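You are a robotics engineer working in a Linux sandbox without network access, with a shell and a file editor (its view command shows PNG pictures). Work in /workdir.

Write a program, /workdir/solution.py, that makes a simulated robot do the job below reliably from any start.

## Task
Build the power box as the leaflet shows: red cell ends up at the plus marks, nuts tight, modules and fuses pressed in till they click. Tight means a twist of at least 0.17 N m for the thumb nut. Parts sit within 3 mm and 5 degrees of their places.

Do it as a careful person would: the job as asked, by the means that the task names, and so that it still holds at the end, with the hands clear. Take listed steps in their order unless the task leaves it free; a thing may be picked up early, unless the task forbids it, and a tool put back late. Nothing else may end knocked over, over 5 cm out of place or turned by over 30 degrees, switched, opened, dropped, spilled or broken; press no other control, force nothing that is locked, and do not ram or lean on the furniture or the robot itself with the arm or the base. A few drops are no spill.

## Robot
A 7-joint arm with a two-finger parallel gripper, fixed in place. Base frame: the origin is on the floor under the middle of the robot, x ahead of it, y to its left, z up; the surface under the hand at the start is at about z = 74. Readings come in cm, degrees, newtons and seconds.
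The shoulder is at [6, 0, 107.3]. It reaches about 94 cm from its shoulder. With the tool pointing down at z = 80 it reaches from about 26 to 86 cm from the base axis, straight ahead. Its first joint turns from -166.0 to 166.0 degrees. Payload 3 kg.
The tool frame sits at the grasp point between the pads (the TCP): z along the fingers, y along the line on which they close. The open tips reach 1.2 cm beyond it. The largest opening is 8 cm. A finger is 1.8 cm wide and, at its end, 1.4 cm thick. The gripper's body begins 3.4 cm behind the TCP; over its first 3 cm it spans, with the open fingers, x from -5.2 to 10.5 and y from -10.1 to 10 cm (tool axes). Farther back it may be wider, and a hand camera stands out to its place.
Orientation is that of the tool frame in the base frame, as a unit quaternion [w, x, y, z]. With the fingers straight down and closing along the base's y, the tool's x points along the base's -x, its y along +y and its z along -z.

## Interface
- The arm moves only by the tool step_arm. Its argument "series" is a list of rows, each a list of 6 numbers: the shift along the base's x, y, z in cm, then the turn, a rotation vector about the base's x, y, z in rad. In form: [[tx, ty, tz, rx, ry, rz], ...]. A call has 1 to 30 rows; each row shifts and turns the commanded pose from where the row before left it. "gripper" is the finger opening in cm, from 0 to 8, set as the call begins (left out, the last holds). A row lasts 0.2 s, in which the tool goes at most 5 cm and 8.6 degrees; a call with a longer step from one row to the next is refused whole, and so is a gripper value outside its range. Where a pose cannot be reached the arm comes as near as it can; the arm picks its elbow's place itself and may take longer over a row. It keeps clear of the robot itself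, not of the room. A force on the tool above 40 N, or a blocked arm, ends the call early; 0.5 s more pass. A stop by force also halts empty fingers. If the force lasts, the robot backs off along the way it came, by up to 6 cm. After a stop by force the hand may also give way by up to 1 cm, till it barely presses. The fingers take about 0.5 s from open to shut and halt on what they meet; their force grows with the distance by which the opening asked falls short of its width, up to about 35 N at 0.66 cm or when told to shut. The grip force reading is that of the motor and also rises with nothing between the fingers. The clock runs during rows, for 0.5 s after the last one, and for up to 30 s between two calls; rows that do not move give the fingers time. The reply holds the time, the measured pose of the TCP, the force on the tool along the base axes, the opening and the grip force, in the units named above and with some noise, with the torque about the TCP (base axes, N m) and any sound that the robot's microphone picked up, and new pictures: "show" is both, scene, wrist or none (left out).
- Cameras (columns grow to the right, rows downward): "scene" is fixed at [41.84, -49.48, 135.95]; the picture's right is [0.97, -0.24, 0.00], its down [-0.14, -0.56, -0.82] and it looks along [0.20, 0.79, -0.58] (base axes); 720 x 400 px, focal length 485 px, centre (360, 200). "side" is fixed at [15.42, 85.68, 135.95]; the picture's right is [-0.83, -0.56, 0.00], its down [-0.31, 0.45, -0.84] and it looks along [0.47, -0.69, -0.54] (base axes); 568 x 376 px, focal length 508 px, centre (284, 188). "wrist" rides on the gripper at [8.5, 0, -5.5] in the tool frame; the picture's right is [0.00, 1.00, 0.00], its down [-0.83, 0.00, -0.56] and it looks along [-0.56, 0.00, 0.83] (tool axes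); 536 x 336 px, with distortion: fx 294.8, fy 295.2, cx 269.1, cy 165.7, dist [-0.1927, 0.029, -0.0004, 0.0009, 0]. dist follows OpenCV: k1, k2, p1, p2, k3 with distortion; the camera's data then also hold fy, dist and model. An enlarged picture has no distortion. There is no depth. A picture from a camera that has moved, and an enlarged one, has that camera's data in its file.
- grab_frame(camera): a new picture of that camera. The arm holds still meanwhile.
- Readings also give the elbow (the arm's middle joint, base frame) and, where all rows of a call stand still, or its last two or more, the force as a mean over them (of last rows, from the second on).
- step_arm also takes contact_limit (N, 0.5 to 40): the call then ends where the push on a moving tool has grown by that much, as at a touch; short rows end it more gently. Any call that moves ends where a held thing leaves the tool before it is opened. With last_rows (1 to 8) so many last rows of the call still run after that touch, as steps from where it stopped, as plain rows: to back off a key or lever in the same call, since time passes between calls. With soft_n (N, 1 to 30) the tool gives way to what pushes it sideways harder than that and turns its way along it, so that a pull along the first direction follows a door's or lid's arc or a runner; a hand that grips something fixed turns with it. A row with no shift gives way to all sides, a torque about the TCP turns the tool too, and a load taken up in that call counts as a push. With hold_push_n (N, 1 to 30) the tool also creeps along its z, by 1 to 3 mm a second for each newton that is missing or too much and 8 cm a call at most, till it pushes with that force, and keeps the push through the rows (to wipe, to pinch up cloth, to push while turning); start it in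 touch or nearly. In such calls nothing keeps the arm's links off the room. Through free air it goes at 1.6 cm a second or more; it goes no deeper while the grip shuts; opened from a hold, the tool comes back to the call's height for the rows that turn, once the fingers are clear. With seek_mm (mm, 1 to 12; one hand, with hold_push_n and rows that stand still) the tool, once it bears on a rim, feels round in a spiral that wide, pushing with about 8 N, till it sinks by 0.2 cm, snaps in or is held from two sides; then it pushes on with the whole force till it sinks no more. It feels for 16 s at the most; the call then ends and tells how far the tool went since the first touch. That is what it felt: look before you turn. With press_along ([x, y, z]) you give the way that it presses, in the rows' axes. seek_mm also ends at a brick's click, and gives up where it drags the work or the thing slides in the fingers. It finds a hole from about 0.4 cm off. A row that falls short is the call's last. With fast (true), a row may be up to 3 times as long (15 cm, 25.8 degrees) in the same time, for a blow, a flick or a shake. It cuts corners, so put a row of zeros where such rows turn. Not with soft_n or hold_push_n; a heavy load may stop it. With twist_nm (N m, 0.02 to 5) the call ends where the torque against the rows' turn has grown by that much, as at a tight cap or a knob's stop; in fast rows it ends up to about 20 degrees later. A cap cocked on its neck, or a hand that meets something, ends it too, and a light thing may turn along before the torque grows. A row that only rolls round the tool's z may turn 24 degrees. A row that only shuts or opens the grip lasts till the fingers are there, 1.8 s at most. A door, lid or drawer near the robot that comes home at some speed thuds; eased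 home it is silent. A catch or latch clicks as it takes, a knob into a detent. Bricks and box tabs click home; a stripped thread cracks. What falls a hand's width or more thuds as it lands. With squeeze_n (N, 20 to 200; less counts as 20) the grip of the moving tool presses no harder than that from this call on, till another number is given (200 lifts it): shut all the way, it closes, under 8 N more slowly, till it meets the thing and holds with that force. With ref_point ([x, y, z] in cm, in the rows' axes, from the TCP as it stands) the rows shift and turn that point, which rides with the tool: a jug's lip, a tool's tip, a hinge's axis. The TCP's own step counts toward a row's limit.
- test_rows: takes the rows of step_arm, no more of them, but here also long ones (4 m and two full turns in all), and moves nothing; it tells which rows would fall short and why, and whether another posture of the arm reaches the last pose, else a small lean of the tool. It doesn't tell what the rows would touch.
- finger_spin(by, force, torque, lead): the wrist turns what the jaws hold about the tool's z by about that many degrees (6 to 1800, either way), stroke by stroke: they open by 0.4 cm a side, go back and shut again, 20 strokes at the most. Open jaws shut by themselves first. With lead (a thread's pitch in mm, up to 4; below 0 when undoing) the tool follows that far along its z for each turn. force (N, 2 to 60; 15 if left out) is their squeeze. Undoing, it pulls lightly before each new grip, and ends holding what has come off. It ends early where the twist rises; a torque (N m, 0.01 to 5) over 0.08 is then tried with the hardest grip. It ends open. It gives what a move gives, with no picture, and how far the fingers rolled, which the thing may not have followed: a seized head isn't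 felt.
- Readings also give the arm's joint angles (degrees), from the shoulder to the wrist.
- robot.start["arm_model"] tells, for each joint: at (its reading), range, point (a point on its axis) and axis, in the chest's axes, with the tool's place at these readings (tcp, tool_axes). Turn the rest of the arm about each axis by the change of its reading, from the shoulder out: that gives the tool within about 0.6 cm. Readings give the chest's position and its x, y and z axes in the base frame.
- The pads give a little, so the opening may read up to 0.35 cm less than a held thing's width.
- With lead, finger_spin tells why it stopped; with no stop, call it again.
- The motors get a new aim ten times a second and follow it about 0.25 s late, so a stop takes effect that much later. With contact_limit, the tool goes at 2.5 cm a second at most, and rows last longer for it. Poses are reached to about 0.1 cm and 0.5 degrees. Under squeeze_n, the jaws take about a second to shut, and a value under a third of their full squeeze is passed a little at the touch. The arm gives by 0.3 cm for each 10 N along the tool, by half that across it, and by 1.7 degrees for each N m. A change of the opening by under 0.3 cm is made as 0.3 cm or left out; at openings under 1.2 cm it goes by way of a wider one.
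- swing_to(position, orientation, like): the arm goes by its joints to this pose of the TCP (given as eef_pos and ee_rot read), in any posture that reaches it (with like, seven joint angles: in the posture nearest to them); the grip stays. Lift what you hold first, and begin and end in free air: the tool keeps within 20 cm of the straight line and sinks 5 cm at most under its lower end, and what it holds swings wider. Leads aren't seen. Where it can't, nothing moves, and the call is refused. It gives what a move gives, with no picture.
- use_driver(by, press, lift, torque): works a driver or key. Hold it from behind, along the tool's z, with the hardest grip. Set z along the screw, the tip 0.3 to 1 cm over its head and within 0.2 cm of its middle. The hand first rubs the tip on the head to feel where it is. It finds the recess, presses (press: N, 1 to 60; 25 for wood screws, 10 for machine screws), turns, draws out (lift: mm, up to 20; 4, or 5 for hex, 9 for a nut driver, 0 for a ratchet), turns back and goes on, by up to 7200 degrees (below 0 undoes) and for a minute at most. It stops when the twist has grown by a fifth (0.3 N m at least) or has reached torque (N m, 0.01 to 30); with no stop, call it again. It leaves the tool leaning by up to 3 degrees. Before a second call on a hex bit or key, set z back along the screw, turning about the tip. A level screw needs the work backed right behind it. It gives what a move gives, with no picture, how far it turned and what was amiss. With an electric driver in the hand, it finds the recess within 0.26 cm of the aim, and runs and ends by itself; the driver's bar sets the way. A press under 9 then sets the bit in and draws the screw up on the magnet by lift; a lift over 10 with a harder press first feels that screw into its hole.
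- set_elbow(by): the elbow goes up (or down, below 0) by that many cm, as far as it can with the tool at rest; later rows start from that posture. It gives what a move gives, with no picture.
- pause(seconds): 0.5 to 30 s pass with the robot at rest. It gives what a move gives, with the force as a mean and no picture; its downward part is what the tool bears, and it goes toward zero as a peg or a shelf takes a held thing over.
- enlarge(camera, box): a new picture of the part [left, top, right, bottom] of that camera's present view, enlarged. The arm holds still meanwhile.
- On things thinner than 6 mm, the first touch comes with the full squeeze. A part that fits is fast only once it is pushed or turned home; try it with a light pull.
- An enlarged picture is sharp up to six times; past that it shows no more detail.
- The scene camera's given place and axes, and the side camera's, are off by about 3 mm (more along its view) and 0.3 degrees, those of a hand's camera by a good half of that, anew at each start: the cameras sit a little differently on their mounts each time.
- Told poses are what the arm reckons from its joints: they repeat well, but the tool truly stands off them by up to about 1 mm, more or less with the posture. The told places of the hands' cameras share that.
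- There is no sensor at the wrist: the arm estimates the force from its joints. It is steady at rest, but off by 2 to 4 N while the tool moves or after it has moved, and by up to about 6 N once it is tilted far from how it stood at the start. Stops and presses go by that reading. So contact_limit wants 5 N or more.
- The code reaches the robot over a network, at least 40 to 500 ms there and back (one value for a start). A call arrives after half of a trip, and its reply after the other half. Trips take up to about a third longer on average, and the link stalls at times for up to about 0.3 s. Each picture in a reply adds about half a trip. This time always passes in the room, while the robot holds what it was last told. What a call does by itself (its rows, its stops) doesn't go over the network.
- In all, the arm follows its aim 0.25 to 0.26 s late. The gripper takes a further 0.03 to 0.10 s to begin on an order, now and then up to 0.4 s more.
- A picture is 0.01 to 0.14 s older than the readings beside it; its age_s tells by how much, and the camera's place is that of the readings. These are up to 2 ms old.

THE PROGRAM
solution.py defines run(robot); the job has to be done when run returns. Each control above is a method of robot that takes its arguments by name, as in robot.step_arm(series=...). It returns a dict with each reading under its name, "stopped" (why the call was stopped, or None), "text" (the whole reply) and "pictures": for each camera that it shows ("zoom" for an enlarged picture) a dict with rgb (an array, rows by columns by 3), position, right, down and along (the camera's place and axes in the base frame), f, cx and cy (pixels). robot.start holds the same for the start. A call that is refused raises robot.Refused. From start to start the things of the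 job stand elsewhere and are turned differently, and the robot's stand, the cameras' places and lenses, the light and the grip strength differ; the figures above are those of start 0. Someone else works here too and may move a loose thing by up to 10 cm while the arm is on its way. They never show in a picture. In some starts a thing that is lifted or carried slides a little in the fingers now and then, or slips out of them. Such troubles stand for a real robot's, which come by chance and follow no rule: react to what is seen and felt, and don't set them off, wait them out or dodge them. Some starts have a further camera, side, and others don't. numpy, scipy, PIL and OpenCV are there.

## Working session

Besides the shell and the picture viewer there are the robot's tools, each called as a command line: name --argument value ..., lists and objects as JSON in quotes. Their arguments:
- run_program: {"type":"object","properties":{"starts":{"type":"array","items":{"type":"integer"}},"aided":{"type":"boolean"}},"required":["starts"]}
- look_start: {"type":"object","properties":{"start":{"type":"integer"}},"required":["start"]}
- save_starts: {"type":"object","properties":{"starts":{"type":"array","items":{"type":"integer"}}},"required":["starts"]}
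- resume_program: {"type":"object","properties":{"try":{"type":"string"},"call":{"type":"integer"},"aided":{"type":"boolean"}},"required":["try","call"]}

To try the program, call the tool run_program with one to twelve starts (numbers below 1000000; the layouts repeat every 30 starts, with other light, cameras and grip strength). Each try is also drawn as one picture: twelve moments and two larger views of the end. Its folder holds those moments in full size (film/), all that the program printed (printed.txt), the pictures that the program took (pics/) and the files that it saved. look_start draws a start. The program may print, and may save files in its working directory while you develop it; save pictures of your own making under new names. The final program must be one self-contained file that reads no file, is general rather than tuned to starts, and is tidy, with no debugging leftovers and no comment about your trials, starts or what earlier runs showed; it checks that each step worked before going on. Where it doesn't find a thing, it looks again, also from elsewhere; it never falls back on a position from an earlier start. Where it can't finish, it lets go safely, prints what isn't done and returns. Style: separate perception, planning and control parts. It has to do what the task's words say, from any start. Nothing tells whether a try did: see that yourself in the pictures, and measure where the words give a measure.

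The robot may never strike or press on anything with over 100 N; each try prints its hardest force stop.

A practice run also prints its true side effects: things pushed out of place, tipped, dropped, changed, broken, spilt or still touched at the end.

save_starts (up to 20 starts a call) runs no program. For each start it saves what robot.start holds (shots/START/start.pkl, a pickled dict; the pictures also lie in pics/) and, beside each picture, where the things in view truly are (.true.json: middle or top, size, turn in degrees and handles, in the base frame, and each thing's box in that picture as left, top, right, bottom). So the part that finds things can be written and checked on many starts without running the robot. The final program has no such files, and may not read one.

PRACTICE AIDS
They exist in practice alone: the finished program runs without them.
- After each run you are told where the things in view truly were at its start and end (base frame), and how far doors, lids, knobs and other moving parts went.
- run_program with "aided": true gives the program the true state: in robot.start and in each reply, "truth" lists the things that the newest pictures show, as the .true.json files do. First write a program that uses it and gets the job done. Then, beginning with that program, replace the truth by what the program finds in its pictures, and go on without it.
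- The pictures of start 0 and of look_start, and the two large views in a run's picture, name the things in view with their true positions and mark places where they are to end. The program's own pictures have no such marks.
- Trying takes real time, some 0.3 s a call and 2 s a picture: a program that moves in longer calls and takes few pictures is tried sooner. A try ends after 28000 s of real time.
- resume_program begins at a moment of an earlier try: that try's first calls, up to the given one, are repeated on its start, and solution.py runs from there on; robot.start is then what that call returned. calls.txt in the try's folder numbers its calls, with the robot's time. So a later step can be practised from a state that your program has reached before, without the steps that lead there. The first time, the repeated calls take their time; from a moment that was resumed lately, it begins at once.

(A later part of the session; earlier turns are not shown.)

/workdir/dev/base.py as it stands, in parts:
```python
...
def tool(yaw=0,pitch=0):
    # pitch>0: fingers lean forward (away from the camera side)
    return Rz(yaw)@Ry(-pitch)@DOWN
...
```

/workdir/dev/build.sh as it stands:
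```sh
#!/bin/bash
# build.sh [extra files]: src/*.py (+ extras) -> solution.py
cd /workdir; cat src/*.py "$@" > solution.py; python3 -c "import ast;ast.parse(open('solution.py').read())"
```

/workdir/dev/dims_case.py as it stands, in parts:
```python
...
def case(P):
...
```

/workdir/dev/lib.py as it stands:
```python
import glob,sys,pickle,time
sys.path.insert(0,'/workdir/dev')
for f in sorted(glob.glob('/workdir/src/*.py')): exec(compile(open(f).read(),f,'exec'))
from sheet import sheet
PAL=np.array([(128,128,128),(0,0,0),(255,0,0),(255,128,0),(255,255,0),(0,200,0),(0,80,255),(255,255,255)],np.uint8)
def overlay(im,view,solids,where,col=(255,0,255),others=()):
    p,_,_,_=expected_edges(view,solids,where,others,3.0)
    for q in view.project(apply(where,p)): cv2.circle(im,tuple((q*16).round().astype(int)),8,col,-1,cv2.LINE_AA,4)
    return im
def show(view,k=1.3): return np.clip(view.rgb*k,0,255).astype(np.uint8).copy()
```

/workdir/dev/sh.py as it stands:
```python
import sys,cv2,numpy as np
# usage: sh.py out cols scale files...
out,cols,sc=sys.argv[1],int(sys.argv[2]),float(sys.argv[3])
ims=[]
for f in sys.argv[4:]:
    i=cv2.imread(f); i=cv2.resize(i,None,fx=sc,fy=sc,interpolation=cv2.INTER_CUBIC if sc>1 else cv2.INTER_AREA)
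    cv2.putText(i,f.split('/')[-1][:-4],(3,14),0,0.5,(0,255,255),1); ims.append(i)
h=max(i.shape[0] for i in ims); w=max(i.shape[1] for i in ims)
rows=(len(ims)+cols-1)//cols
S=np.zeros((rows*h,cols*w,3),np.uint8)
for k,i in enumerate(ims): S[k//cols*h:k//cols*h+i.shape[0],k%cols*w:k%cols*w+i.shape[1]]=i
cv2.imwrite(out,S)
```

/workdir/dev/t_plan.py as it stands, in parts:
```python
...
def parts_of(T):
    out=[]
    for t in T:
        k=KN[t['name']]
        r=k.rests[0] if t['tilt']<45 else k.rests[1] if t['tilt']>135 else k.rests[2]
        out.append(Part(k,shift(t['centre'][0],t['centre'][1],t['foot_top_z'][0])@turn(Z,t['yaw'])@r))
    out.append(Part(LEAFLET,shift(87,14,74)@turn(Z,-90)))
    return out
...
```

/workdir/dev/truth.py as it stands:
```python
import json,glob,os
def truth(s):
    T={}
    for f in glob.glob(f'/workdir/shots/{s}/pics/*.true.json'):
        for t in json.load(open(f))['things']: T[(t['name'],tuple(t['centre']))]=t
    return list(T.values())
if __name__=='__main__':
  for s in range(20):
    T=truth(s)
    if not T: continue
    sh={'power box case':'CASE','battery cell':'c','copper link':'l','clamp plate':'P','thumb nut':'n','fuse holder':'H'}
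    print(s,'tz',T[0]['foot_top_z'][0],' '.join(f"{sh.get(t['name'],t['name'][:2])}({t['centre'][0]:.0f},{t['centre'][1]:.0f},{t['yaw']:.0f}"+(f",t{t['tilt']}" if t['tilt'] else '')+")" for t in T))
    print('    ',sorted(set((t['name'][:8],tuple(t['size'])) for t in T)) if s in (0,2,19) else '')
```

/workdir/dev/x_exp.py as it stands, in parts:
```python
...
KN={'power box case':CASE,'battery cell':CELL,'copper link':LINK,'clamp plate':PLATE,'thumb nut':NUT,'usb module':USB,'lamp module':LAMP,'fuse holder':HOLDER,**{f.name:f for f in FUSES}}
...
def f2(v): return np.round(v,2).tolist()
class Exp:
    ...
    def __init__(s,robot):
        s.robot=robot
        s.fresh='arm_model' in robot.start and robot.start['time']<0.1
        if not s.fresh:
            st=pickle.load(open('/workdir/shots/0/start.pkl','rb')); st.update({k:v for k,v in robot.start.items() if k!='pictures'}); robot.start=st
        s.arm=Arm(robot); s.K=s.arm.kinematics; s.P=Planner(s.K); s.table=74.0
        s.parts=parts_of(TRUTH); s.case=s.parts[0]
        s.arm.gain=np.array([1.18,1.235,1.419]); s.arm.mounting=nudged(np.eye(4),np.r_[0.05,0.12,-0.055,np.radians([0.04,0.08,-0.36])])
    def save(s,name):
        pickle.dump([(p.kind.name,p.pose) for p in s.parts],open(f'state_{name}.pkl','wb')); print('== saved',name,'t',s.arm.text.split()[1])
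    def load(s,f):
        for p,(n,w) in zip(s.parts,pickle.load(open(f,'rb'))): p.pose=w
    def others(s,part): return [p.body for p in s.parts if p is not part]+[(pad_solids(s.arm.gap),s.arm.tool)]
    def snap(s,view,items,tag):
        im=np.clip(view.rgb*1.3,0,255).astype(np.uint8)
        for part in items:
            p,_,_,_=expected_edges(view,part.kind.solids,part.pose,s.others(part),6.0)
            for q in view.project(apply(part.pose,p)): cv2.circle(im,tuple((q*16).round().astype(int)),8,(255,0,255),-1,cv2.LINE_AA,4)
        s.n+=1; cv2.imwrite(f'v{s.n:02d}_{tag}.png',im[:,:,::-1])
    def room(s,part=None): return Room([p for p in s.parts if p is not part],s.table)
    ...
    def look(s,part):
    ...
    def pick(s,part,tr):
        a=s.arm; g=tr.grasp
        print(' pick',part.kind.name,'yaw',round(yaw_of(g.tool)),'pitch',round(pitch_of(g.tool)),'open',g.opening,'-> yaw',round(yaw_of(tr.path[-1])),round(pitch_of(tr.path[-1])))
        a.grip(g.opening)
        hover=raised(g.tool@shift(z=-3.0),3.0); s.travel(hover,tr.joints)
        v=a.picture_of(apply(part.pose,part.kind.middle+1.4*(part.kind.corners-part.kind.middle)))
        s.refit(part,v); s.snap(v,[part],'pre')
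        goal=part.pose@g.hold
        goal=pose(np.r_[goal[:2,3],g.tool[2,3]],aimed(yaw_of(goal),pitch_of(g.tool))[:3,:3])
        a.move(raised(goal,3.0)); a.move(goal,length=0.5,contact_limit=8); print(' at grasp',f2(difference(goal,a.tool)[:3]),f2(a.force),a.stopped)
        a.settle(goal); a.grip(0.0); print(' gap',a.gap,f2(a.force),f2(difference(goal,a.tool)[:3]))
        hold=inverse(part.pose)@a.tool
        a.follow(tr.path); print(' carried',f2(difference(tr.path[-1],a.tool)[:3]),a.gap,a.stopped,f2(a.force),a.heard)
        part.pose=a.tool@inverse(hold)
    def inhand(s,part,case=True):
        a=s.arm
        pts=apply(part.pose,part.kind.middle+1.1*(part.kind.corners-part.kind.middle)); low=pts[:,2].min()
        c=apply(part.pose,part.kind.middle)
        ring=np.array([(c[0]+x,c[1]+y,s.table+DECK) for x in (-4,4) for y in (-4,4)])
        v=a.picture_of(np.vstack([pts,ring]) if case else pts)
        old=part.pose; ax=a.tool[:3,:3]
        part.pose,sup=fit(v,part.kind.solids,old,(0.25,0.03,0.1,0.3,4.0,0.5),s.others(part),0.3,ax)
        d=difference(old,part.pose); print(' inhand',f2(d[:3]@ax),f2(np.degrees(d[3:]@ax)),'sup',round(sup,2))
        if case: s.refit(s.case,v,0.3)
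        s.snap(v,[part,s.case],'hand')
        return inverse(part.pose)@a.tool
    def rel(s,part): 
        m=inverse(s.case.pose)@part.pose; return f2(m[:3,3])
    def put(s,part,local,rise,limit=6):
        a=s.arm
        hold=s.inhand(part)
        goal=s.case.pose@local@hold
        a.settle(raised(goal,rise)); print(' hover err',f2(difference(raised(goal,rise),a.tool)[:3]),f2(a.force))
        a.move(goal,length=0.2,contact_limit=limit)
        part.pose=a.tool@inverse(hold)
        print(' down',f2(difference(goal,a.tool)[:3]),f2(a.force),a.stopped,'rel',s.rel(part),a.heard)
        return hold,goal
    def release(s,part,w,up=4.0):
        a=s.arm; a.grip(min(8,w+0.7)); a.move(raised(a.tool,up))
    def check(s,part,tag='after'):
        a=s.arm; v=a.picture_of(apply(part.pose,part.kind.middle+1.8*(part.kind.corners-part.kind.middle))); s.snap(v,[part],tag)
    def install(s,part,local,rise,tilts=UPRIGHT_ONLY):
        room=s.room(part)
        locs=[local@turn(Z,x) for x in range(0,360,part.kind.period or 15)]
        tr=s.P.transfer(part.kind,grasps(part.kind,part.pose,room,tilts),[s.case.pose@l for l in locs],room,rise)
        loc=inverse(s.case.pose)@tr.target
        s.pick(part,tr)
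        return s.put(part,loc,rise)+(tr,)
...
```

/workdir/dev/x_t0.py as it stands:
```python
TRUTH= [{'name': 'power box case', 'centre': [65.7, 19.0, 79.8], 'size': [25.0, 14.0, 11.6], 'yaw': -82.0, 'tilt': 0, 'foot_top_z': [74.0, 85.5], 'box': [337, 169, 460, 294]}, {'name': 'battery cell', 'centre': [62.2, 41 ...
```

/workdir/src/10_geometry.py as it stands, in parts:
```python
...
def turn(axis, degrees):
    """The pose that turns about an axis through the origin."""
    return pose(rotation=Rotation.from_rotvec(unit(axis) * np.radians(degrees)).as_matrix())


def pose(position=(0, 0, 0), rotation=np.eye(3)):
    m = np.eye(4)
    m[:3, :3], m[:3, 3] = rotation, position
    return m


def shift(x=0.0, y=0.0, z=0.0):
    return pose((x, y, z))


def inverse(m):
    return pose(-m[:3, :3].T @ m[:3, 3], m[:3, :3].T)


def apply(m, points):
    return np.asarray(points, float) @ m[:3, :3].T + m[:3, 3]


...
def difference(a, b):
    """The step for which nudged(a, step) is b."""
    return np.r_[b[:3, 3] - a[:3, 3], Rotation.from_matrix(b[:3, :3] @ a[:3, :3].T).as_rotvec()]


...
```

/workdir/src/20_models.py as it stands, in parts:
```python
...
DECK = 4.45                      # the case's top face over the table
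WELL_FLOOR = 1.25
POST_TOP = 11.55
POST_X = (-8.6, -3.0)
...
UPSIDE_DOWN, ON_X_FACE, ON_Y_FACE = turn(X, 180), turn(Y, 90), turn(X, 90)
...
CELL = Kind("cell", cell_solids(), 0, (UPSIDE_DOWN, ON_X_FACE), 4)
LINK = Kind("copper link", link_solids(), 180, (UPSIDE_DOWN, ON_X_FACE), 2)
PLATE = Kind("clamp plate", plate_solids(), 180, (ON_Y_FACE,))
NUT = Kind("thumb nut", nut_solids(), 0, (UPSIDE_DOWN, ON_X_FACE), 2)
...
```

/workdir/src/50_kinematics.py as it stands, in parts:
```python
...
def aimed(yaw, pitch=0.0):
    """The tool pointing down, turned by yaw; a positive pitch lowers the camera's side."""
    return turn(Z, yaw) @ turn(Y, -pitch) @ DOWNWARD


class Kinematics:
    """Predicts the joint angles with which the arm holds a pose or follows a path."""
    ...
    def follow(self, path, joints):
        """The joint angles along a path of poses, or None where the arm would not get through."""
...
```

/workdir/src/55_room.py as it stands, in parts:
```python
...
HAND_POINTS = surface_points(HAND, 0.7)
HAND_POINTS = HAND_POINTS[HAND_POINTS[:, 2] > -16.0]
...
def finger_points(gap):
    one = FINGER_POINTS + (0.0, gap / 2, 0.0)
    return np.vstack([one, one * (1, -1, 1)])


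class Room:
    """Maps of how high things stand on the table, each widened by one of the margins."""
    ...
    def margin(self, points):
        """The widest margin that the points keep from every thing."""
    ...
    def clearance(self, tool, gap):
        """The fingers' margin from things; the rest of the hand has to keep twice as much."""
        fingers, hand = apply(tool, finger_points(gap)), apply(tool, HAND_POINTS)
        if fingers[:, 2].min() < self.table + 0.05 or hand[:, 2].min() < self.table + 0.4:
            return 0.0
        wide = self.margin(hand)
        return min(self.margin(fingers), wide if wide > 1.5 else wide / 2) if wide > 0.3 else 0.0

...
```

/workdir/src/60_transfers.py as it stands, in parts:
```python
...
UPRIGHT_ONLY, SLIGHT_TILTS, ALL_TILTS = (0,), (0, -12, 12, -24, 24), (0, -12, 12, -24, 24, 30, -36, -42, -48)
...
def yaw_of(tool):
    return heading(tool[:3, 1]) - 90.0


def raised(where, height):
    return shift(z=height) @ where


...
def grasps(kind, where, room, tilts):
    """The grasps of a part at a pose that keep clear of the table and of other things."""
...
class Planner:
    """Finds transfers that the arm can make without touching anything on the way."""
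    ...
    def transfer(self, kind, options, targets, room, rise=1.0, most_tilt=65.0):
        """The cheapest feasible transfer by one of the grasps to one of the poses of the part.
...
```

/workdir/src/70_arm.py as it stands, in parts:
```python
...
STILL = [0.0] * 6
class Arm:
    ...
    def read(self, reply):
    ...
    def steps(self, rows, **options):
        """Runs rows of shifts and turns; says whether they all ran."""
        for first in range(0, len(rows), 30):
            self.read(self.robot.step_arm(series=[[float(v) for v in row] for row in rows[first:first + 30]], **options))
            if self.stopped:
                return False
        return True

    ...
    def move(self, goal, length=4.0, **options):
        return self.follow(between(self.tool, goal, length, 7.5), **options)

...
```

View /workdir/view/a.png

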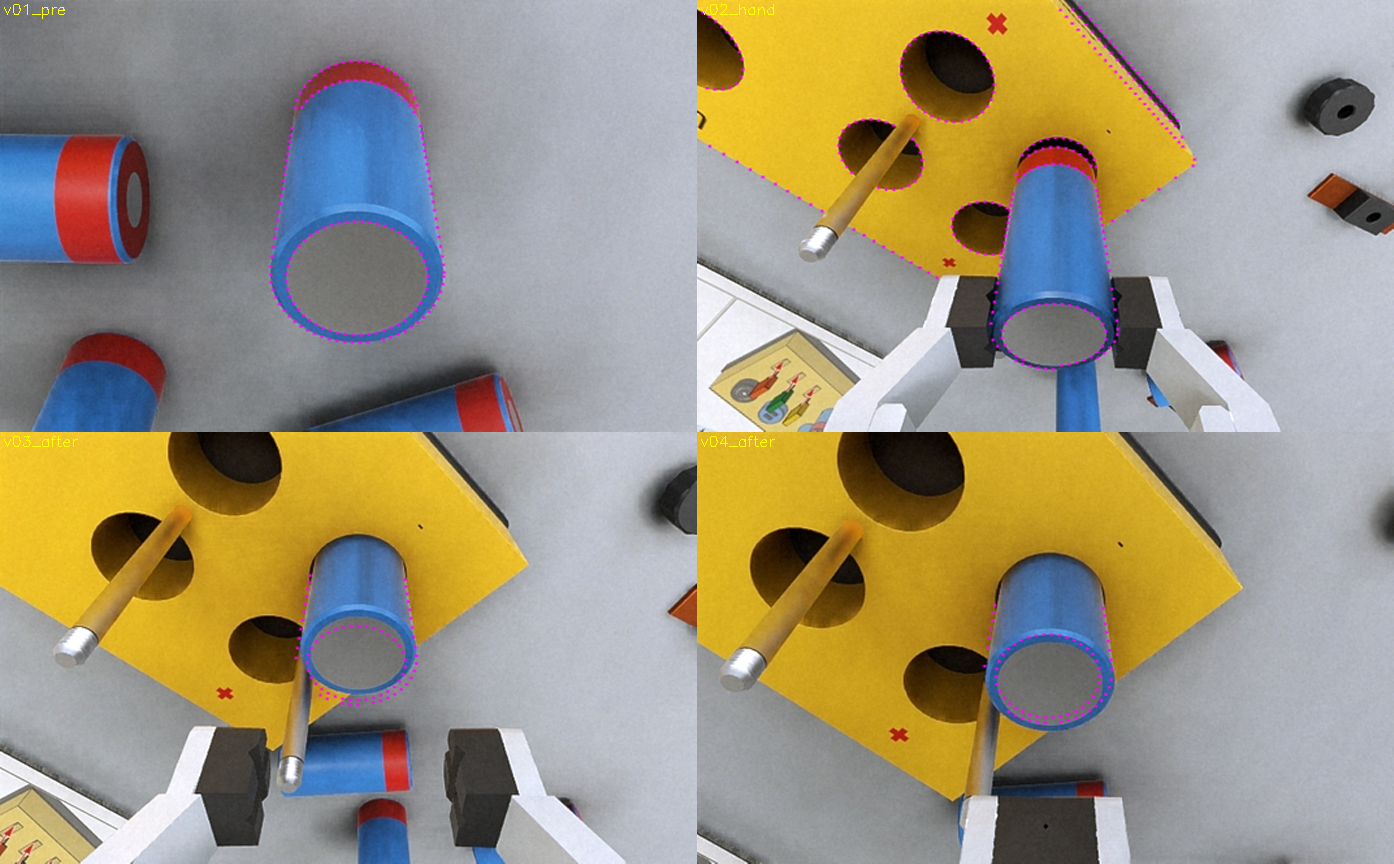

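```bash
cd /workdir && cat > /tmp/a.py <<'E'
exec(open('/workdir/dev/t_plan.py').read().split("if __name__")[0])
st=pickle.load(open('/workdir/shots/0/start.pkl','rb'))
K=Kinematics(st['arm_model'],np.array(st['chest position'])); P=Planner(K)
ps=parts_of(truth(0)); case=ps[0]
cells=[p for p in ps if p.kind is CELL]
cells[0].pose=case.pose@shift(-8.6,-2.3,8.25)@UPSIDE_DOWN
p=cells[3]; room=Room([q for q in ps if q is not p],74.)
g=grasps(CELL,p.pose,room,UPRIGHT_ONLY); print(len(g),sorted(set(round(x.hold[2,3],2) for x in g)))
for a in range(0,180,15):
    t=case.pose@shift(-3,2.3,8.75)@aimed(a)
    print(a,room.clearance(t,3.8),room.margin(apply(t,finger_points(3.8))),room.margin(apply(t,HAND_POINTS)))
print(room.maps[0].max(), room.maps[0][tuple(room.cells(apply(case.pose,[(-3,0,0)])).T)])
E
python3 /tmp/a.py
```

```text
48 [np.float64(0.4), np.float64(0.9)]
0 0.0 0.0 0.5
15 0.0 0.0 0.5
30 0.0 0.0 0.5
45 0.25 0.25 0.5
60 0.25 0.5 0.5
75 0.25 1.0 0.5
90 0.25 1.0 0.5
105 0.25 0.5 0.5
120 0.25 0.5 0.5
135 0.25 0.25 0.5
150 0.0 0.0 0.5
165 0.0 0.0 0.5
100.625 [85.675]
```

```bash
cd /workdir && cat >> /tmp/a.py <<'E'
tg=[case.pose@shift(-3,2.3,9.15)@UPSIDE_DOWN@turn(Z,a) for a in range(0,360,15)]
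oc,op=P.carry,P.passes
def c(*a): r=oc(*a); print('carry',r is not None,round(yaw_of(a[3])),round(yaw_of(a[4])),end=' '); return r
def pp(path,j,room):
    r=op(path,j,room); t=K.follow(path,j); print('passes',r,t is not None and round(min(map(K.margin,t)))); return r
P.carry,P.passes=c,pp
print(P.transfer(CELL,g,tg,room,3.0))
E
python3 /tmp/a.py | tail -n +15 | head -30
```

```text
None
```

```bash
cd /workdir && sed -i 's/^WELL_FLOOR = 1.25/WELL_FLOOR = 1.5/' src/20_models.py && python3 - <<'E'
p='/workdir/dev/x_exp.py'; s=open(p).read()
s=s.replace("""        loc=inverse(s.case.pose)@tr.target
""","""        if tr is None: tr=s.P.transfer(part.kind,grasps(part.kind,part.pose,room,ALL_TILTS),[s.case.pose@l for l in locs],room,rise)
        loc=inverse(s.case.pose)@tr.target
""")
s+='''    def stage(s,part,rest,spot,yaws=None,tilts=ALL_TILTS):
        a=s.arm; room=s.room(part)
        tg=[shift(spot[0],spot[1],s.table+0.1)@turn(Z,y)@rest for y in (yaws if yaws is not None else range(0,360,15))]
        tr=s.P.transfer(part.kind,grasps(part.kind,part.pose,room,tilts),tg,room,1.5)
        s.pick(part,tr)
        hold=s.inhand(part,False)
        goal=tr.target@hold
        a.move(raised(goal,1.0)); a.move(raised(goal,-0.4),length=0.12,contact_limit=5)
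        print(' set down',f2(difference(goal,a.tool)[:3]),f2(a.force),a.stopped and a.stopped[:20])
        part.pose=raised(tr.target,-0.1)
        s.release(part,tr.grasp.width+1); s.check(part)
'''
s=s.replace("f2(a.force),a.stopped","f2(a.force),a.stopped and a.stopped[:20]").replace("a.stopped and a.stopped[:20] and a.stopped[:20]","a.stopped and a.stopped[:20]")
open(p,'w').write(s)
E
cat > dev/x_1.py <<'E'
def run(robot):
    e=Exp(robot); a=e.arm
    cells=[p for p in e.parts if p.kind is CELL]
    for c,(x,y) in ((cells[0],(-8.6,-2.3)),(cells[3],(-3.0,2.3))):
        e.install(c,shift(x,y,WELL_FLOOR+7+0.7)@UPSIDE_DOWN,3.0)
        e.release(c,3.2)
        c.pose=e.case.pose@shift(x,y,WELL_FLOOR+7)@UPSIDE_DOWN
    e.save('a')
    for c,(x,y) in ((cells[1],(-8.6,2.3)),(cells[2],(-3.0,-2.3))):
        e.look(c)
        print(f2(c.pose[:3,2]))
        try: e.stage(c,CELL.rests[0],(60,43))
        except AttributeError:
            print('relocate')
            e.stage(c,CELL.rests[2],(60,43),[200,215,230],SLIGHT_TILTS); e.look(c)
            e.stage(c,CELL.rests[0],(60,43))
        e.install(c,shift(x,y,WELL_FLOOR+0.7),3.0)
        e.release(c,3.2)
        c.pose=e.case.pose@shift(x,y,WELL_FLOOR)
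    e.check(c)
    e.save('b')
E
dev/build.sh dev/x_t0.py dev/x_exp.py dev/x_1.py
```

```text
(no output)
```

run_program --starts '[0]' --aided true

```text
start 0: the program ran to its end; ended at 164 s after 126 calls; force stops 0; side effects: none; picture: runs/012_start0/film.png
truly, at the start (base frame, cm): power box case middle [65.7, 19.0, 79.8], turned -82.0 degrees; battery cell middle [62.2, 41.0, 77.5], turned 30.0 degrees; battery cell middle [70.8, 37.7, 75.6], turned -121.0 degrees; battery cell middle [66.1, 51.3, 75.6], turned -97.0 degrees; battery cell middle [73.3, 44.7, 77.5], turned 29.0 degrees; copper link middle [69.1, 56.4, 74.6], turned 90.0 degrees; copper link middle [50.7, 42.0, 74.6], turned 27.0 degrees; clamp plate middle [50.3, 11.5, 74.5], turned 15.0 degrees; thumb nut middle [50.6, 33.8, 74.8], turned 94.0 degrees; thumb nut middle [51.4, 22.8, 74.8], turned -38.0 degrees; yellow fuse middle [56.0, -5.2, 76.1], turned -103.0 degrees; green fuse middle [72.7, -8.0, 74.4], turned 147.0 degrees; orange fuse middle [65.3, -2.1, 74.4], turned -91.0 degrees; usb module middle [80.7, -4.1, 76.0], turned 99.0 degrees; lamp module middle [81.9, 8.4, 76.0], turned -37.0 degrees; fuse holder middle [56.0, -5.2, 75.1], turned -103.0 degrees
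truly, at the end (base frame, cm): power box case middle [65.7, 19.0, 79.8], turned -82.0 degrees; battery cell middle [62.2, 27.2, 79.0], turned 20.0 degrees; battery cell middle [66.7, 27.8, 79.0], turned -25.0 degrees; battery cell middle [62.9, 21.7, 79.0], turned -38.0 degrees; battery cell middle [67.5, 22.3, 79.0], turned 98.0 degrees; copper link middle [69.1, 56.4, 74.6], turned 90.0 degrees; copper link middle [50.7, 42.0, 74.6], turned 27.0 degrees; clamp plate middle [50.3, 11.5, 74.5], turned 15.0 degrees; thumb nut middle [50.6, 33.8, 74.8], turned 94.0 degrees; thumb nut middle [51.4, 22.8, 74.8], turned -38.0 degrees; yellow fuse middle [56.0, -5.2, 76.1], turned -103.0 degrees; green fuse middle [72.7, -8.0, 74.4], turned 147.0 degrees; orange fuse middle [65.3, -2.1, 74.4], turned -91.0 degrees; usb module middle [80.7, -4.1, 76.0], turned 99.0 degrees; lamp module middle [81.9, 8.4, 76.0], turned -37.0 degrees; fuse holder middle [56.0, -5.2, 75.1], turned -103.0 degrees
ped in row 4: th rel [-8.65, -2.29, 11.77] []
 pick cell yaw -256 pitch 12 open 5.2 -> yaw -187 12
 fit cell [-0.03, 0.05, -0.08] -0.0 sup 0.96
 at grasp [-0.02, -0.01, -0.03] [1.4, -0.4, 1.2] None
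 gap 3.13 [2.2, 0.2, 0.2] [-0.03, -0.02, 0.12]
 carried [0.09, 0.07, -0.08] 3.13 None [-0.1, -2.5, -0.9] []
 inhand [0.03, 0.0, 0.08] [-0.05, -0.67, -0.01] sup 0.77
 fit case [0.07, 0.06, -0.0] 0.4 sup 0.87
 hover err [-0.03, 0.02, -0.0] [1.9, -1.9, -2.0]
 down [0.01, 0.03, -0.02] [0.7, -2.4, -0.1] None rel [-3.03, 2.31, 9.18] []
== saved a t 48.7
 dirs [0.14, 0.55, 0.13, 0.93]
 fit cell [0.01, 0.01, -0.03] -0.0 sup 0.94
[-0.86, 0.51, 0.0]
 pick cell yaw -211 pitch -48 open 5.2 -> yaw -195 42
 fit cell [0.02, -0.05, -0.03] -0.0 sup 0.87
 at grasp [-0.0, -0.01, -0.06] [0.6, 0.5, -0.7] None
 gap 3.15 [1.8, 0.6, -1.9] [-0.03, -0.02, -0.08]
 carried [-0.08, 0.04, 0.04] 3.15 None [1.0, -1.5, -0.1] []
 inhand [-0.06, 0.03, 0.02] [0.04, -1.72, -0.1] sup 0.75
 set down [0.01, 0.12, -0.09] [0.6, -1.8, 2.9] stopped in row 12: t
 pick cell yaw -210 pitch 0 open 5.2 -> yaw -217 0
 fit cell [0.01, 0.04, -0.02] 0.0 sup 0.6
 at grasp [-0.04, 0.03, 0.02] [-0.2, -1.5, 0.2] None
 gap 3.13 [1.0, 0.4, -0.4] [-0.01, -0.01, -0.01]
 carried [0.06, -0.03, 0.03] 3.1 None [-1.3, 0.1, -1.9] []
 inhand [0.02, 0.01, 0.1] [0.01, -1.26, -0.02] sup 0.88
 fit case [-0.03, -0.03, -0.02] -0.1 sup 0.84
 hover err [-0.06, 0.11, -0.1] [-0.1, -2.3, -1.0]
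 down [-0.01, -0.01, 0.09] [1.5, -1.9, -0.2] None rel [-8.62, 2.29, 2.29] []
 dirs [0.14, 0.56, 0.12, 0.88]
 fit cell [0.01, 0.01, -0.03] -0.0 sup 0.98
[-0.99, 0.12, 0.0]
 pick cell yaw -187 pitch -48 open 5.2 -> yaw -195 42
 fit cell [0.04, -0.01, -0.05] -0.0 sup 1.0
 at grasp [0.05, -0.0, 0.0] [0.5, 0.7, -0.5] None
 gap 3.15 [0.5, 1.5, -1.5] [-0.06, 0.02, -0.01]
 carried [-0.04, -0.04, -0.02] 3.15 None [-0.5, -1.0, 0.6] []
 inhand [-0.01, 0.01, 0.02] [-0.06, -1.73, 0.14] sup 0.75
 set down [0.03, 0.03, -0.1] [2.3, -1.4, 1.4] stopped in row 12: t
 pick cell yaw 15 pitch 0 open 5.2 -> yaw -7 0
 fit cell [-0.07, -0.07, -0.01] 0.0 sup 0.65
 at grasp [0.03, -0.01, -0.05] [0.1, -0.9, 1.9] None
 gap 3.13 [0.8, -1.7, -0.4] [-0.02, -0.0, 0.05]
 carried [0.01, 0.06, 0.05] 3.13 None [0.9, -0.7, -1.2] []
 inhand [0.07, -0.02, 0.01] [0.09, -0.75, -0.02] sup 0.84
 fit case [-0.0, -0.0, -0.04] -0.0 sup 0.74
 hover err [0.04, 0.02, 0.03] [-0.1, -1.8, -1.6]
 down [0.02, -0.01, 2.4] [-0.5, -0.4, 1.1] stopped in row 5: th rel [-3.0, -2.26, 4.6] []
== saved b t 164.2
```

```bash
cd /workdir && head -9 runs/012_start0/printed.txt; python3 dev/sh.py view/a.png 3 1 runs/012_start0/v{02,04,07,08,10,13,14,16,17}*.png
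```

```text
 pick cell yaw 60 pitch 0 open 5.2 -> yaw 53 0
 fit cell [-0.12, 0.03, -0.06] 0.0 sup 0.98
 at grasp [0.02, -0.06, -0.07] [0.8, -0.9, 0.4] None
 gap 3.13 [1.6, -0.7, 1.3] [-0.02, 0.06, -0.02]
 carried [0.01, -0.02, 0.01] 3.1 None [-0.1, -1.8, -1.1] []
 inhand [0.28, 0.04, 0.2] [-0.23, -1.4, -0.04] sup 0.55
 fit case [-0.1, 0.03, -0.04] -0.1 sup 0.88
 hover err [-0.02, -0.02, -0.0] [1.7, -1.0, -4.2]
 down [-0.0, 0.05, 2.57] [0.5, -2.6, -0.6] stopped in row 4: th rel [-8.65, -2.29, 11.77] []
```

View /workdir/view/a.png

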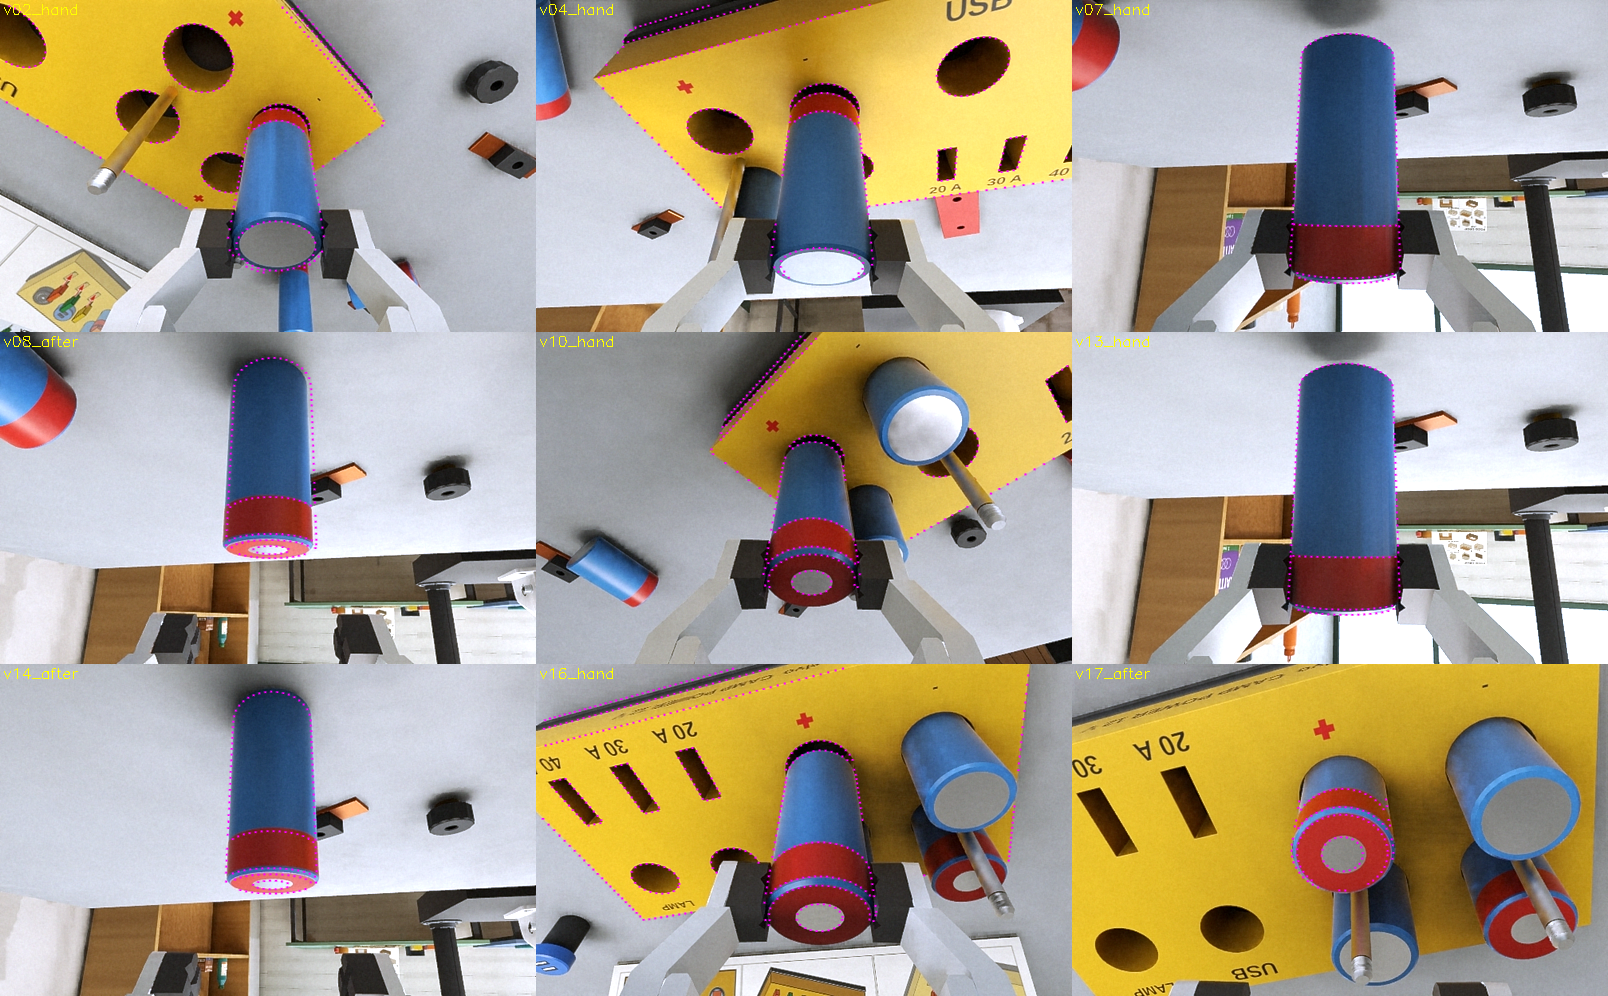

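```bash
cd /workdir && python3 - <<'E'
p='/workdir/dev/x_exp.py'; s=open(p).read()
s=s.replace("""        return hold,goal
""","""        if a.stopped and a.tool[2,3]-goal[2,3]>0.3:
            a.steps([STILL]*3,hold_push_n=8,seek_mm=4,press_along=[0,0,-1]); part.pose=a.tool@inverse(hold)
            print(' seek',f2(difference(goal,a.tool)[:3]),f2(a.force),'rel',s.rel(part),s.extra())
        return hold,goal
    def extra(s):
        skip=('time','eef','ee_rot','ft_','finger_gap','gripper_f','joint','elbow','chest')
        return [l for l in s.arm.text.splitlines() if not l.startswith(skip)]
""")
s=s.replace("(0.25,0.03,0.1,0.3,4.0,0.5),s.others(part),0.3","(0.4,0.03,0.3,0.3,5.0,0.5),s.others(part),0.5")
open(p,'w').write(s)
E
cat > dev/x_1.py <<'E'
def run(robot):
    e=Exp(robot); a=e.arm; e.load('/workdir/runs/012_start0/state_b.pkl')
    a.move(raised(a.tool,5))
    for c,x in zip([p for p in e.parts if p.kind is LINK],POST_X):
        e.install(c,shift(x,0,8.5+0.1),3.6)
        e.release(c,1.8); c.pose=e.case.pose@shift(x,0,8.5); e.check(c)
    c=[p for p in e.parts if p.kind is PLATE][0]
    e.install(c,shift(-5.8,0,9.8+0.1),2.3)
    e.release(c,3.6); c.pose=e.case.pose@shift(-5.8,0,9.8); e.check(c)
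    e.save('c')
    c=[p for p in e.parts if p.kind is NUT][0]
    e.install(c,shift(-8.6,0,10.8),1.4)
    e.check(c); e.save('d')
E
sed -i 's/if a.stopped and a.tool\[2,3\]-goal\[2,3\]>0.3:/if a.stopped and a.tool[2,3]-goal[2,3]>0.3 and part.kind is not NUT:/' dev/x_exp.py
dev/build.sh dev/x_t0.py dev/x_exp.py dev/x_1.py
```

```text
(no output)
```

resume_program --try "012_start0" --call 126

```text
start 0: the program ran to its end; ended at 268 s after 78 calls; force stops 0; side effects: pb nut0 is still touched; picture: runs/013_start0/film.png
truly, at the start (base frame, cm): power box case middle [65.7, 19.0, 79.8], turned -82.0 degrees; battery cell middle [62.2, 41.0, 77.5], turned 30.0 degrees; battery cell middle [70.8, 37.7, 75.6], turned -121.0 degrees; battery cell middle [66.1, 51.3, 75.6], turned -97.0 degrees; battery cell middle [73.3, 44.7, 77.5], turned 29.0 degrees; copper link middle [69.1, 56.4, 74.6], turned 90.0 degrees; copper link middle [50.7, 42.0, 74.6], turned 27.0 degrees; clamp plate middle [50.3, 11.5, 74.5], turned 15.0 degrees; thumb nut middle [50.6, 33.8, 74.8], turned 94.0 degrees; thumb nut middle [51.4, 22.8, 74.8], turned -38.0 degrees; yellow fuse middle [56.0, -5.2, 76.1], turned -103.0 degrees; green fuse middle [72.7, -8.0, 74.4], turned 147.0 degrees; orange fuse middle [65.3, -2.1, 74.4], turned -91.0 degrees; usb module middle [80.7, -4.1, 76.0], turned 99.0 degrees; lamp module middle [81.9, 8.4, 76.0], turned -37.0 degrees; fuse holder middle [56.0, -5.2, 75.1], turned -103.0 degrees
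truly, at the end (base frame, cm): power box case middle [65.7, 19.0, 79.8], turned -82.0 degrees; battery cell middle [62.2, 27.2, 79.0], turned 20.0 degrees; battery cell middle [66.7, 27.8, 79.0], turned -25.0 degrees; battery cell middle [62.9, 21.7, 79.0], turned -38.0 degrees; battery cell middle [67.5, 22.3, 79.0], turned 98.0 degrees; copper link middle [64.5, 27.5, 83.1], turned 98.0 degrees; copper link middle [65.2, 22.0, 83.1], turned -82.0 degrees; clamp plate middle [50.7, 11.5, 74.5], turned 13.0 degrees; thumb nut middle [64.4, 27.5, 86.2], turned 82.0 degrees; thumb nut middle [51.4, 22.8, 74.8], turned -38.0 degrees; yellow fuse middle [56.0, -5.2, 76.1], turned -103.0 degrees; green fuse middle [72.7, -8.0, 74.4], turned 147.0 degrees; orange fuse middle [65.3, -2.1, 74.4], turned -91.0 degrees; usb module middle [80.7, -4.1, 76.0], turned 99.0 degrees; lamp module middle [81.9, 8.4, 76.0], turned -37.0 degrees; power box leaflet middle [97.0, 17.7, 87.3], turned -88.0 degrees
 pick copper link yaw 0 pitch 24 open 3.8 -> yaw 8 24
 fit copper link [-0.24, -0.01, 0.0] -0.6 sup 0.57
 at grasp [0.08, 0.06, 0.0] [0.3, 1.0, -0.2] None
 gap 1.75 [-0.3, 0.9, -0.2] [-0.04, 0.01, -0.03]
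 carried [0.04, -0.02, 0.03] 1.75 None [0.1, 1.1, -1.6] []
 inhand [-0.21, 0.01, 0.27] [0.01, 0.83, 0.07] sup 0.87
 fit case [0.02, -0.03, 0.02] -0.1 sup 1.0
 hover err [-0.04, 0.04, 0.04] [1.5, 0.7, -2.1]
 down [0.03, 0.06, 2.22] [0.3, 0.3, 0.6] stopped in row 10: t rel [-8.65, 0.05, 10.82] []
 seek [0.14, -0.07, -0.13] [1.4, -1.3, -1.3] rel [-8.52, 0.12, 8.47] ['mean force: [0.7, -0.32, 4.97]', 'torque: [0.29, -0.16, 0.19]', 'the tool went since the first touch: [0.13, -0.14, -2.34]', 'stopped in row 3: it sank and bears again, or is held from two sides; the commanded pose is now the measured one']
 pick copper link yaw -243 pitch 0 open 3.8 -> yaw 8 0
 fit copper link [-0.04, -0.04, -0.03] 0.4 sup 0.81
 at grasp [-0.0, -0.02, -0.06] [1.0, -1.0, 1.5] None
 gap 1.73 [-1.4, -0.8, -1.5] [0.05, -0.03, -0.03]
 carried [0.04, 0.0, -0.05] 1.73 None [-1.3, 0.4, -0.2] []
 inhand [-0.11, -0.03, 0.13] [-0.03, -0.69, -0.13] sup 0.7
 fit case [-0.01, 0.01, 0.02] 0.1 sup 1.0
 hover err [-0.03, 0.06, 0.02] [0.8, -1.2, -0.3]
 down [0.07, -0.0, -0.05] [1.2, 0.6, 1.1] None rel [-2.98, 0.07, 8.55] []
 pick clamp plate yaw 15 pitch 0 open 5.6 -> yaw -262 0
 fit clamp plate [-0.08, 0.01, -0.06] -0.5 sup 1.0
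 at grasp [-0.02, 0.01, 0.01] [1.0, -2.0, 1.1] None
 gap 3.52 [0.9, -2.1, 1.2] [-0.03, 0.01, 0.01]
 carried [-14.56, -13.27, -3.28] 0.0 stopped in row 6: the held thing left the tool; the commanded pose is now the measured one [-0.2, -1.6, -0.8] []
 inhand [-0.07, -0.0, -0.09] [-0.0, -0.47, -0.03] sup 0.03
 fit case [0.03, -0.04, -0.01] -0.4 sup 0.56
 hover err [0.02, -0.02, -0.01] [0.0, -1.1, 0.5]
 down [0.06, 0.07, 0.02] [1.8, -1.2, 1.7] None rel [-5.86, 0.07, 9.92] []
== saved c t 244.5
 pick thumb nut yaw 19 pitch 0 open 4.45 -> yaw 8 0
 fit thumb nut [-0.11, 0.04, 0.0] -0.0 sup 0.82
 at grasp [0.04, 0.01, 0.0] [0.4, -0.3, 0.9] None
 gap 2.23 [0.6, -0.2, -1.2] [-0.02, -0.01, 0.01]
 carried [0.01, -0.06, -0.05] 2.23 None [1.5, -0.8, 0.2] []
 inhand [-0.1, -0.01, 0.07] [-0.04, -1.52, -0.0] sup 0.62
 fit case [-0.09, 0.06, 0.01] 0.4 sup 1.0
 hover err [-0.05, 0.06, 0.02] [1.8, 0.3, -0.9]
 down [0.06, -0.0, 0.6] [1.7, 0.2, 1.1] stopped in row 6: th rel [-8.59, 0.05, 11.4] []
== saved d t 267.8
```

```bash
cd /workdir && ls runs/013_start0/; python3 dev/sh.py view/a.png 3 1 runs/013_start0/v*.png; cat runs/013_start0/calls.txt | sed -n '125,210p' | awk '{printf "%s:%s:%s ",$1,$2,substr($4,1,3)}'
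```

```text
calls.txt
film
film.png
pics
printed.txt
solution.py
state_c.pkl
state_d.pkl
v01_pre.png
v02_hand.png
v03_after.png
v04_pre.png
v05_hand.png
v06_after.png
v07_pre.png
v08_hand.png
v09_after.png
v10_pre.png
v11_hand.png
v12_after.png
125:164.2:ste 126:164.3:enl 127:165.4:ste 128:166.6:ste 129:169.1:swi 130:170.5:ste 131:170.6:enl 132:171.6:ste 133:173.4:ste 134:174.2:ste 135:175.1:ste 136:176.5:ste 137:180.7:ste 138:180.8:enl 139:181.8:ste 140:182.6:ste 141:183.4:ste 142:184.2:ste 143:186.8:ste 144:191.5:ste 145:192.7:ste 146:193.5:ste 147:193.6:enl 148:194.8:ste 149:195.8:ste 150:199.2:swi 151:200.6:ste 152:200.7:enl 153:201.8:ste 154:203.8:ste 155:204.6:ste 156:205.4:ste 157:206.3:ste 158:207.2:ste 159:208.6:ste 160:214.0:ste 161:214.1:enl 162:215.1:ste 163:215.9:ste 164:216.7:ste 165:217.5:ste 166:221.9:ste 167:223.1:ste 168:223.9:ste 169:224.0:enl 170:225.6:ste 171:226.6:ste 172:228.5:swi 173:229.9:ste 174:230.0:enl 175:230.9:ste 176:232.9:ste 177:234.3:ste 178:235.8:ste 179:235.9:enl 180:239.2:ste 181:242.2:ste 182:243.7:ste 183:244.5:ste 184:244.6:enl 185:245.8:ste 186:246.8:ste 187:249.6:swi 188:251.0:ste 189:251.1:enl 190:252.2:ste 191:254.2:ste 192:255.0:ste 193:255.8:ste 194:256.6:ste 195:257.6:ste 196:259.0:ste 197:262.4:ste 198:262.5:enl 199:263.5:ste 200:264.3:ste 201:265.1:ste 202:265.9:ste 203:267.8:ste 204:267.9:enl 
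```

View /workdir/view/a.png

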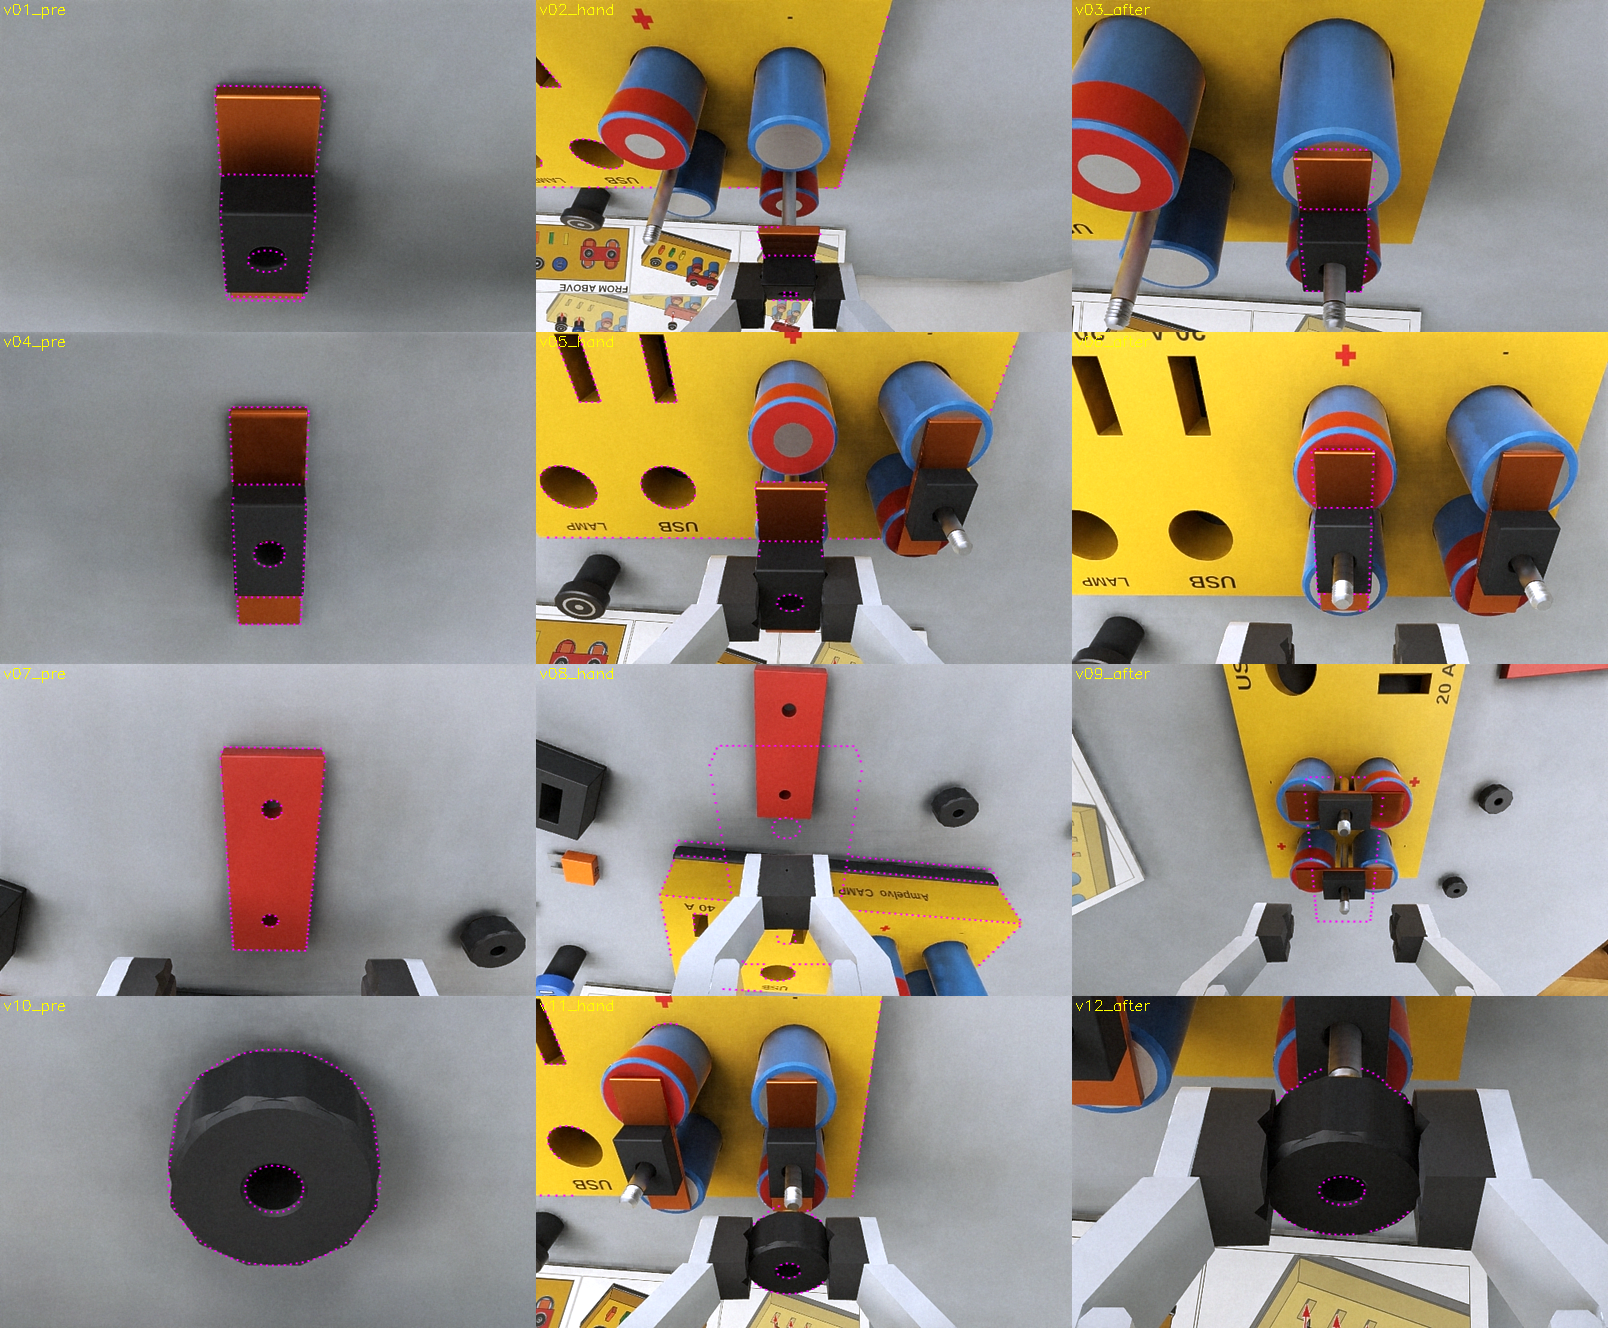

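```bash
cd /workdir && python3 - <<'E'
p='/workdir/dev/x_exp.py'; s=open(p).read()
s=s.replace("""        s.parts=parts_of(TRUTH)""","""        s.truth=[]; raw=robot.enlarge
        def enl(**kw):
            r=raw(**kw); s.truth=r.get('truth',[]); s.pics.append((r['pictures']['zoom'],s.arm.gap,s.truth)); pickle.dump(s.pics,open('pics.pkl','wb')); return r
        robot.enlarge=enl; s.pics=[]
        s.parts=parts_of(TRUTH)""")
s=s.replace("""        old=part.pose; ax=a.tool[:3,:3]
""","""        old=part.pose; ax=a.tool[:3,:3]; s.true(part)
""")
s=s.replace("(0.4,0.03,0.3,0.3,5.0,0.5)","(0.3,0.03,0.05,0.3,5.0,0.5)")
s+='''    def true(s,part):
        c=apply(part.pose,part.kind.middle); T=[t for t in s.truth if KN.get(t['name']) is part.kind]
        if T:
            t=min(T,key=lambda t:np.linalg.norm(t['centre']-c)); print('   true-est (tool axes)',f2((t['centre']-c)@s.arm.tool[:3,:3]),'tilt',t['tilt'],'z',t['foot_top_z'],'yaw',t['yaw'])
'''
s=s.replace("s.snap(v,[part],tag)","s.snap(v,[part],tag); s.true(part)")
open(p,'w').write(s)
E
cat > dev/x_1.py <<'E'
def run(robot):
    e=Exp(robot); a=e.arm; c=[p for p in e.parts if p.kind is PLATE][0]; w=c.pose
    e.load('/workdir/runs/013_start0/state_c.pkl'); c.pose=w
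    a.move(raised(a.tool,5))
    e.install(c,shift(-5.8,0,9.8+0.1),2.3)
    e.release(c,3.6); c.pose=e.case.pose@shift(-5.8,0,9.8); e.check(c)
    e.save('c')
    c=[p for p in e.parts if p.kind is NUT][0]
    e.install(c,shift(-8.6,0,10.8),1.4)
    e.check(c); e.save('d')
    for i in range(4):
        z=a.tool[2,3]; t=a.text.split()[1]
        a.read(robot.finger_spin(by=720,force=15,torque=0.25,lead=1.0)); print(round(a.tool[2,3]-z,2),a.gap,f2(a.force),t,a.text.split()[1],e.extra())
        e.check(c)
E
dev/build.sh dev/x_t0.py dev/x_exp.py dev/x_1.py
```

```text
(no output)
```

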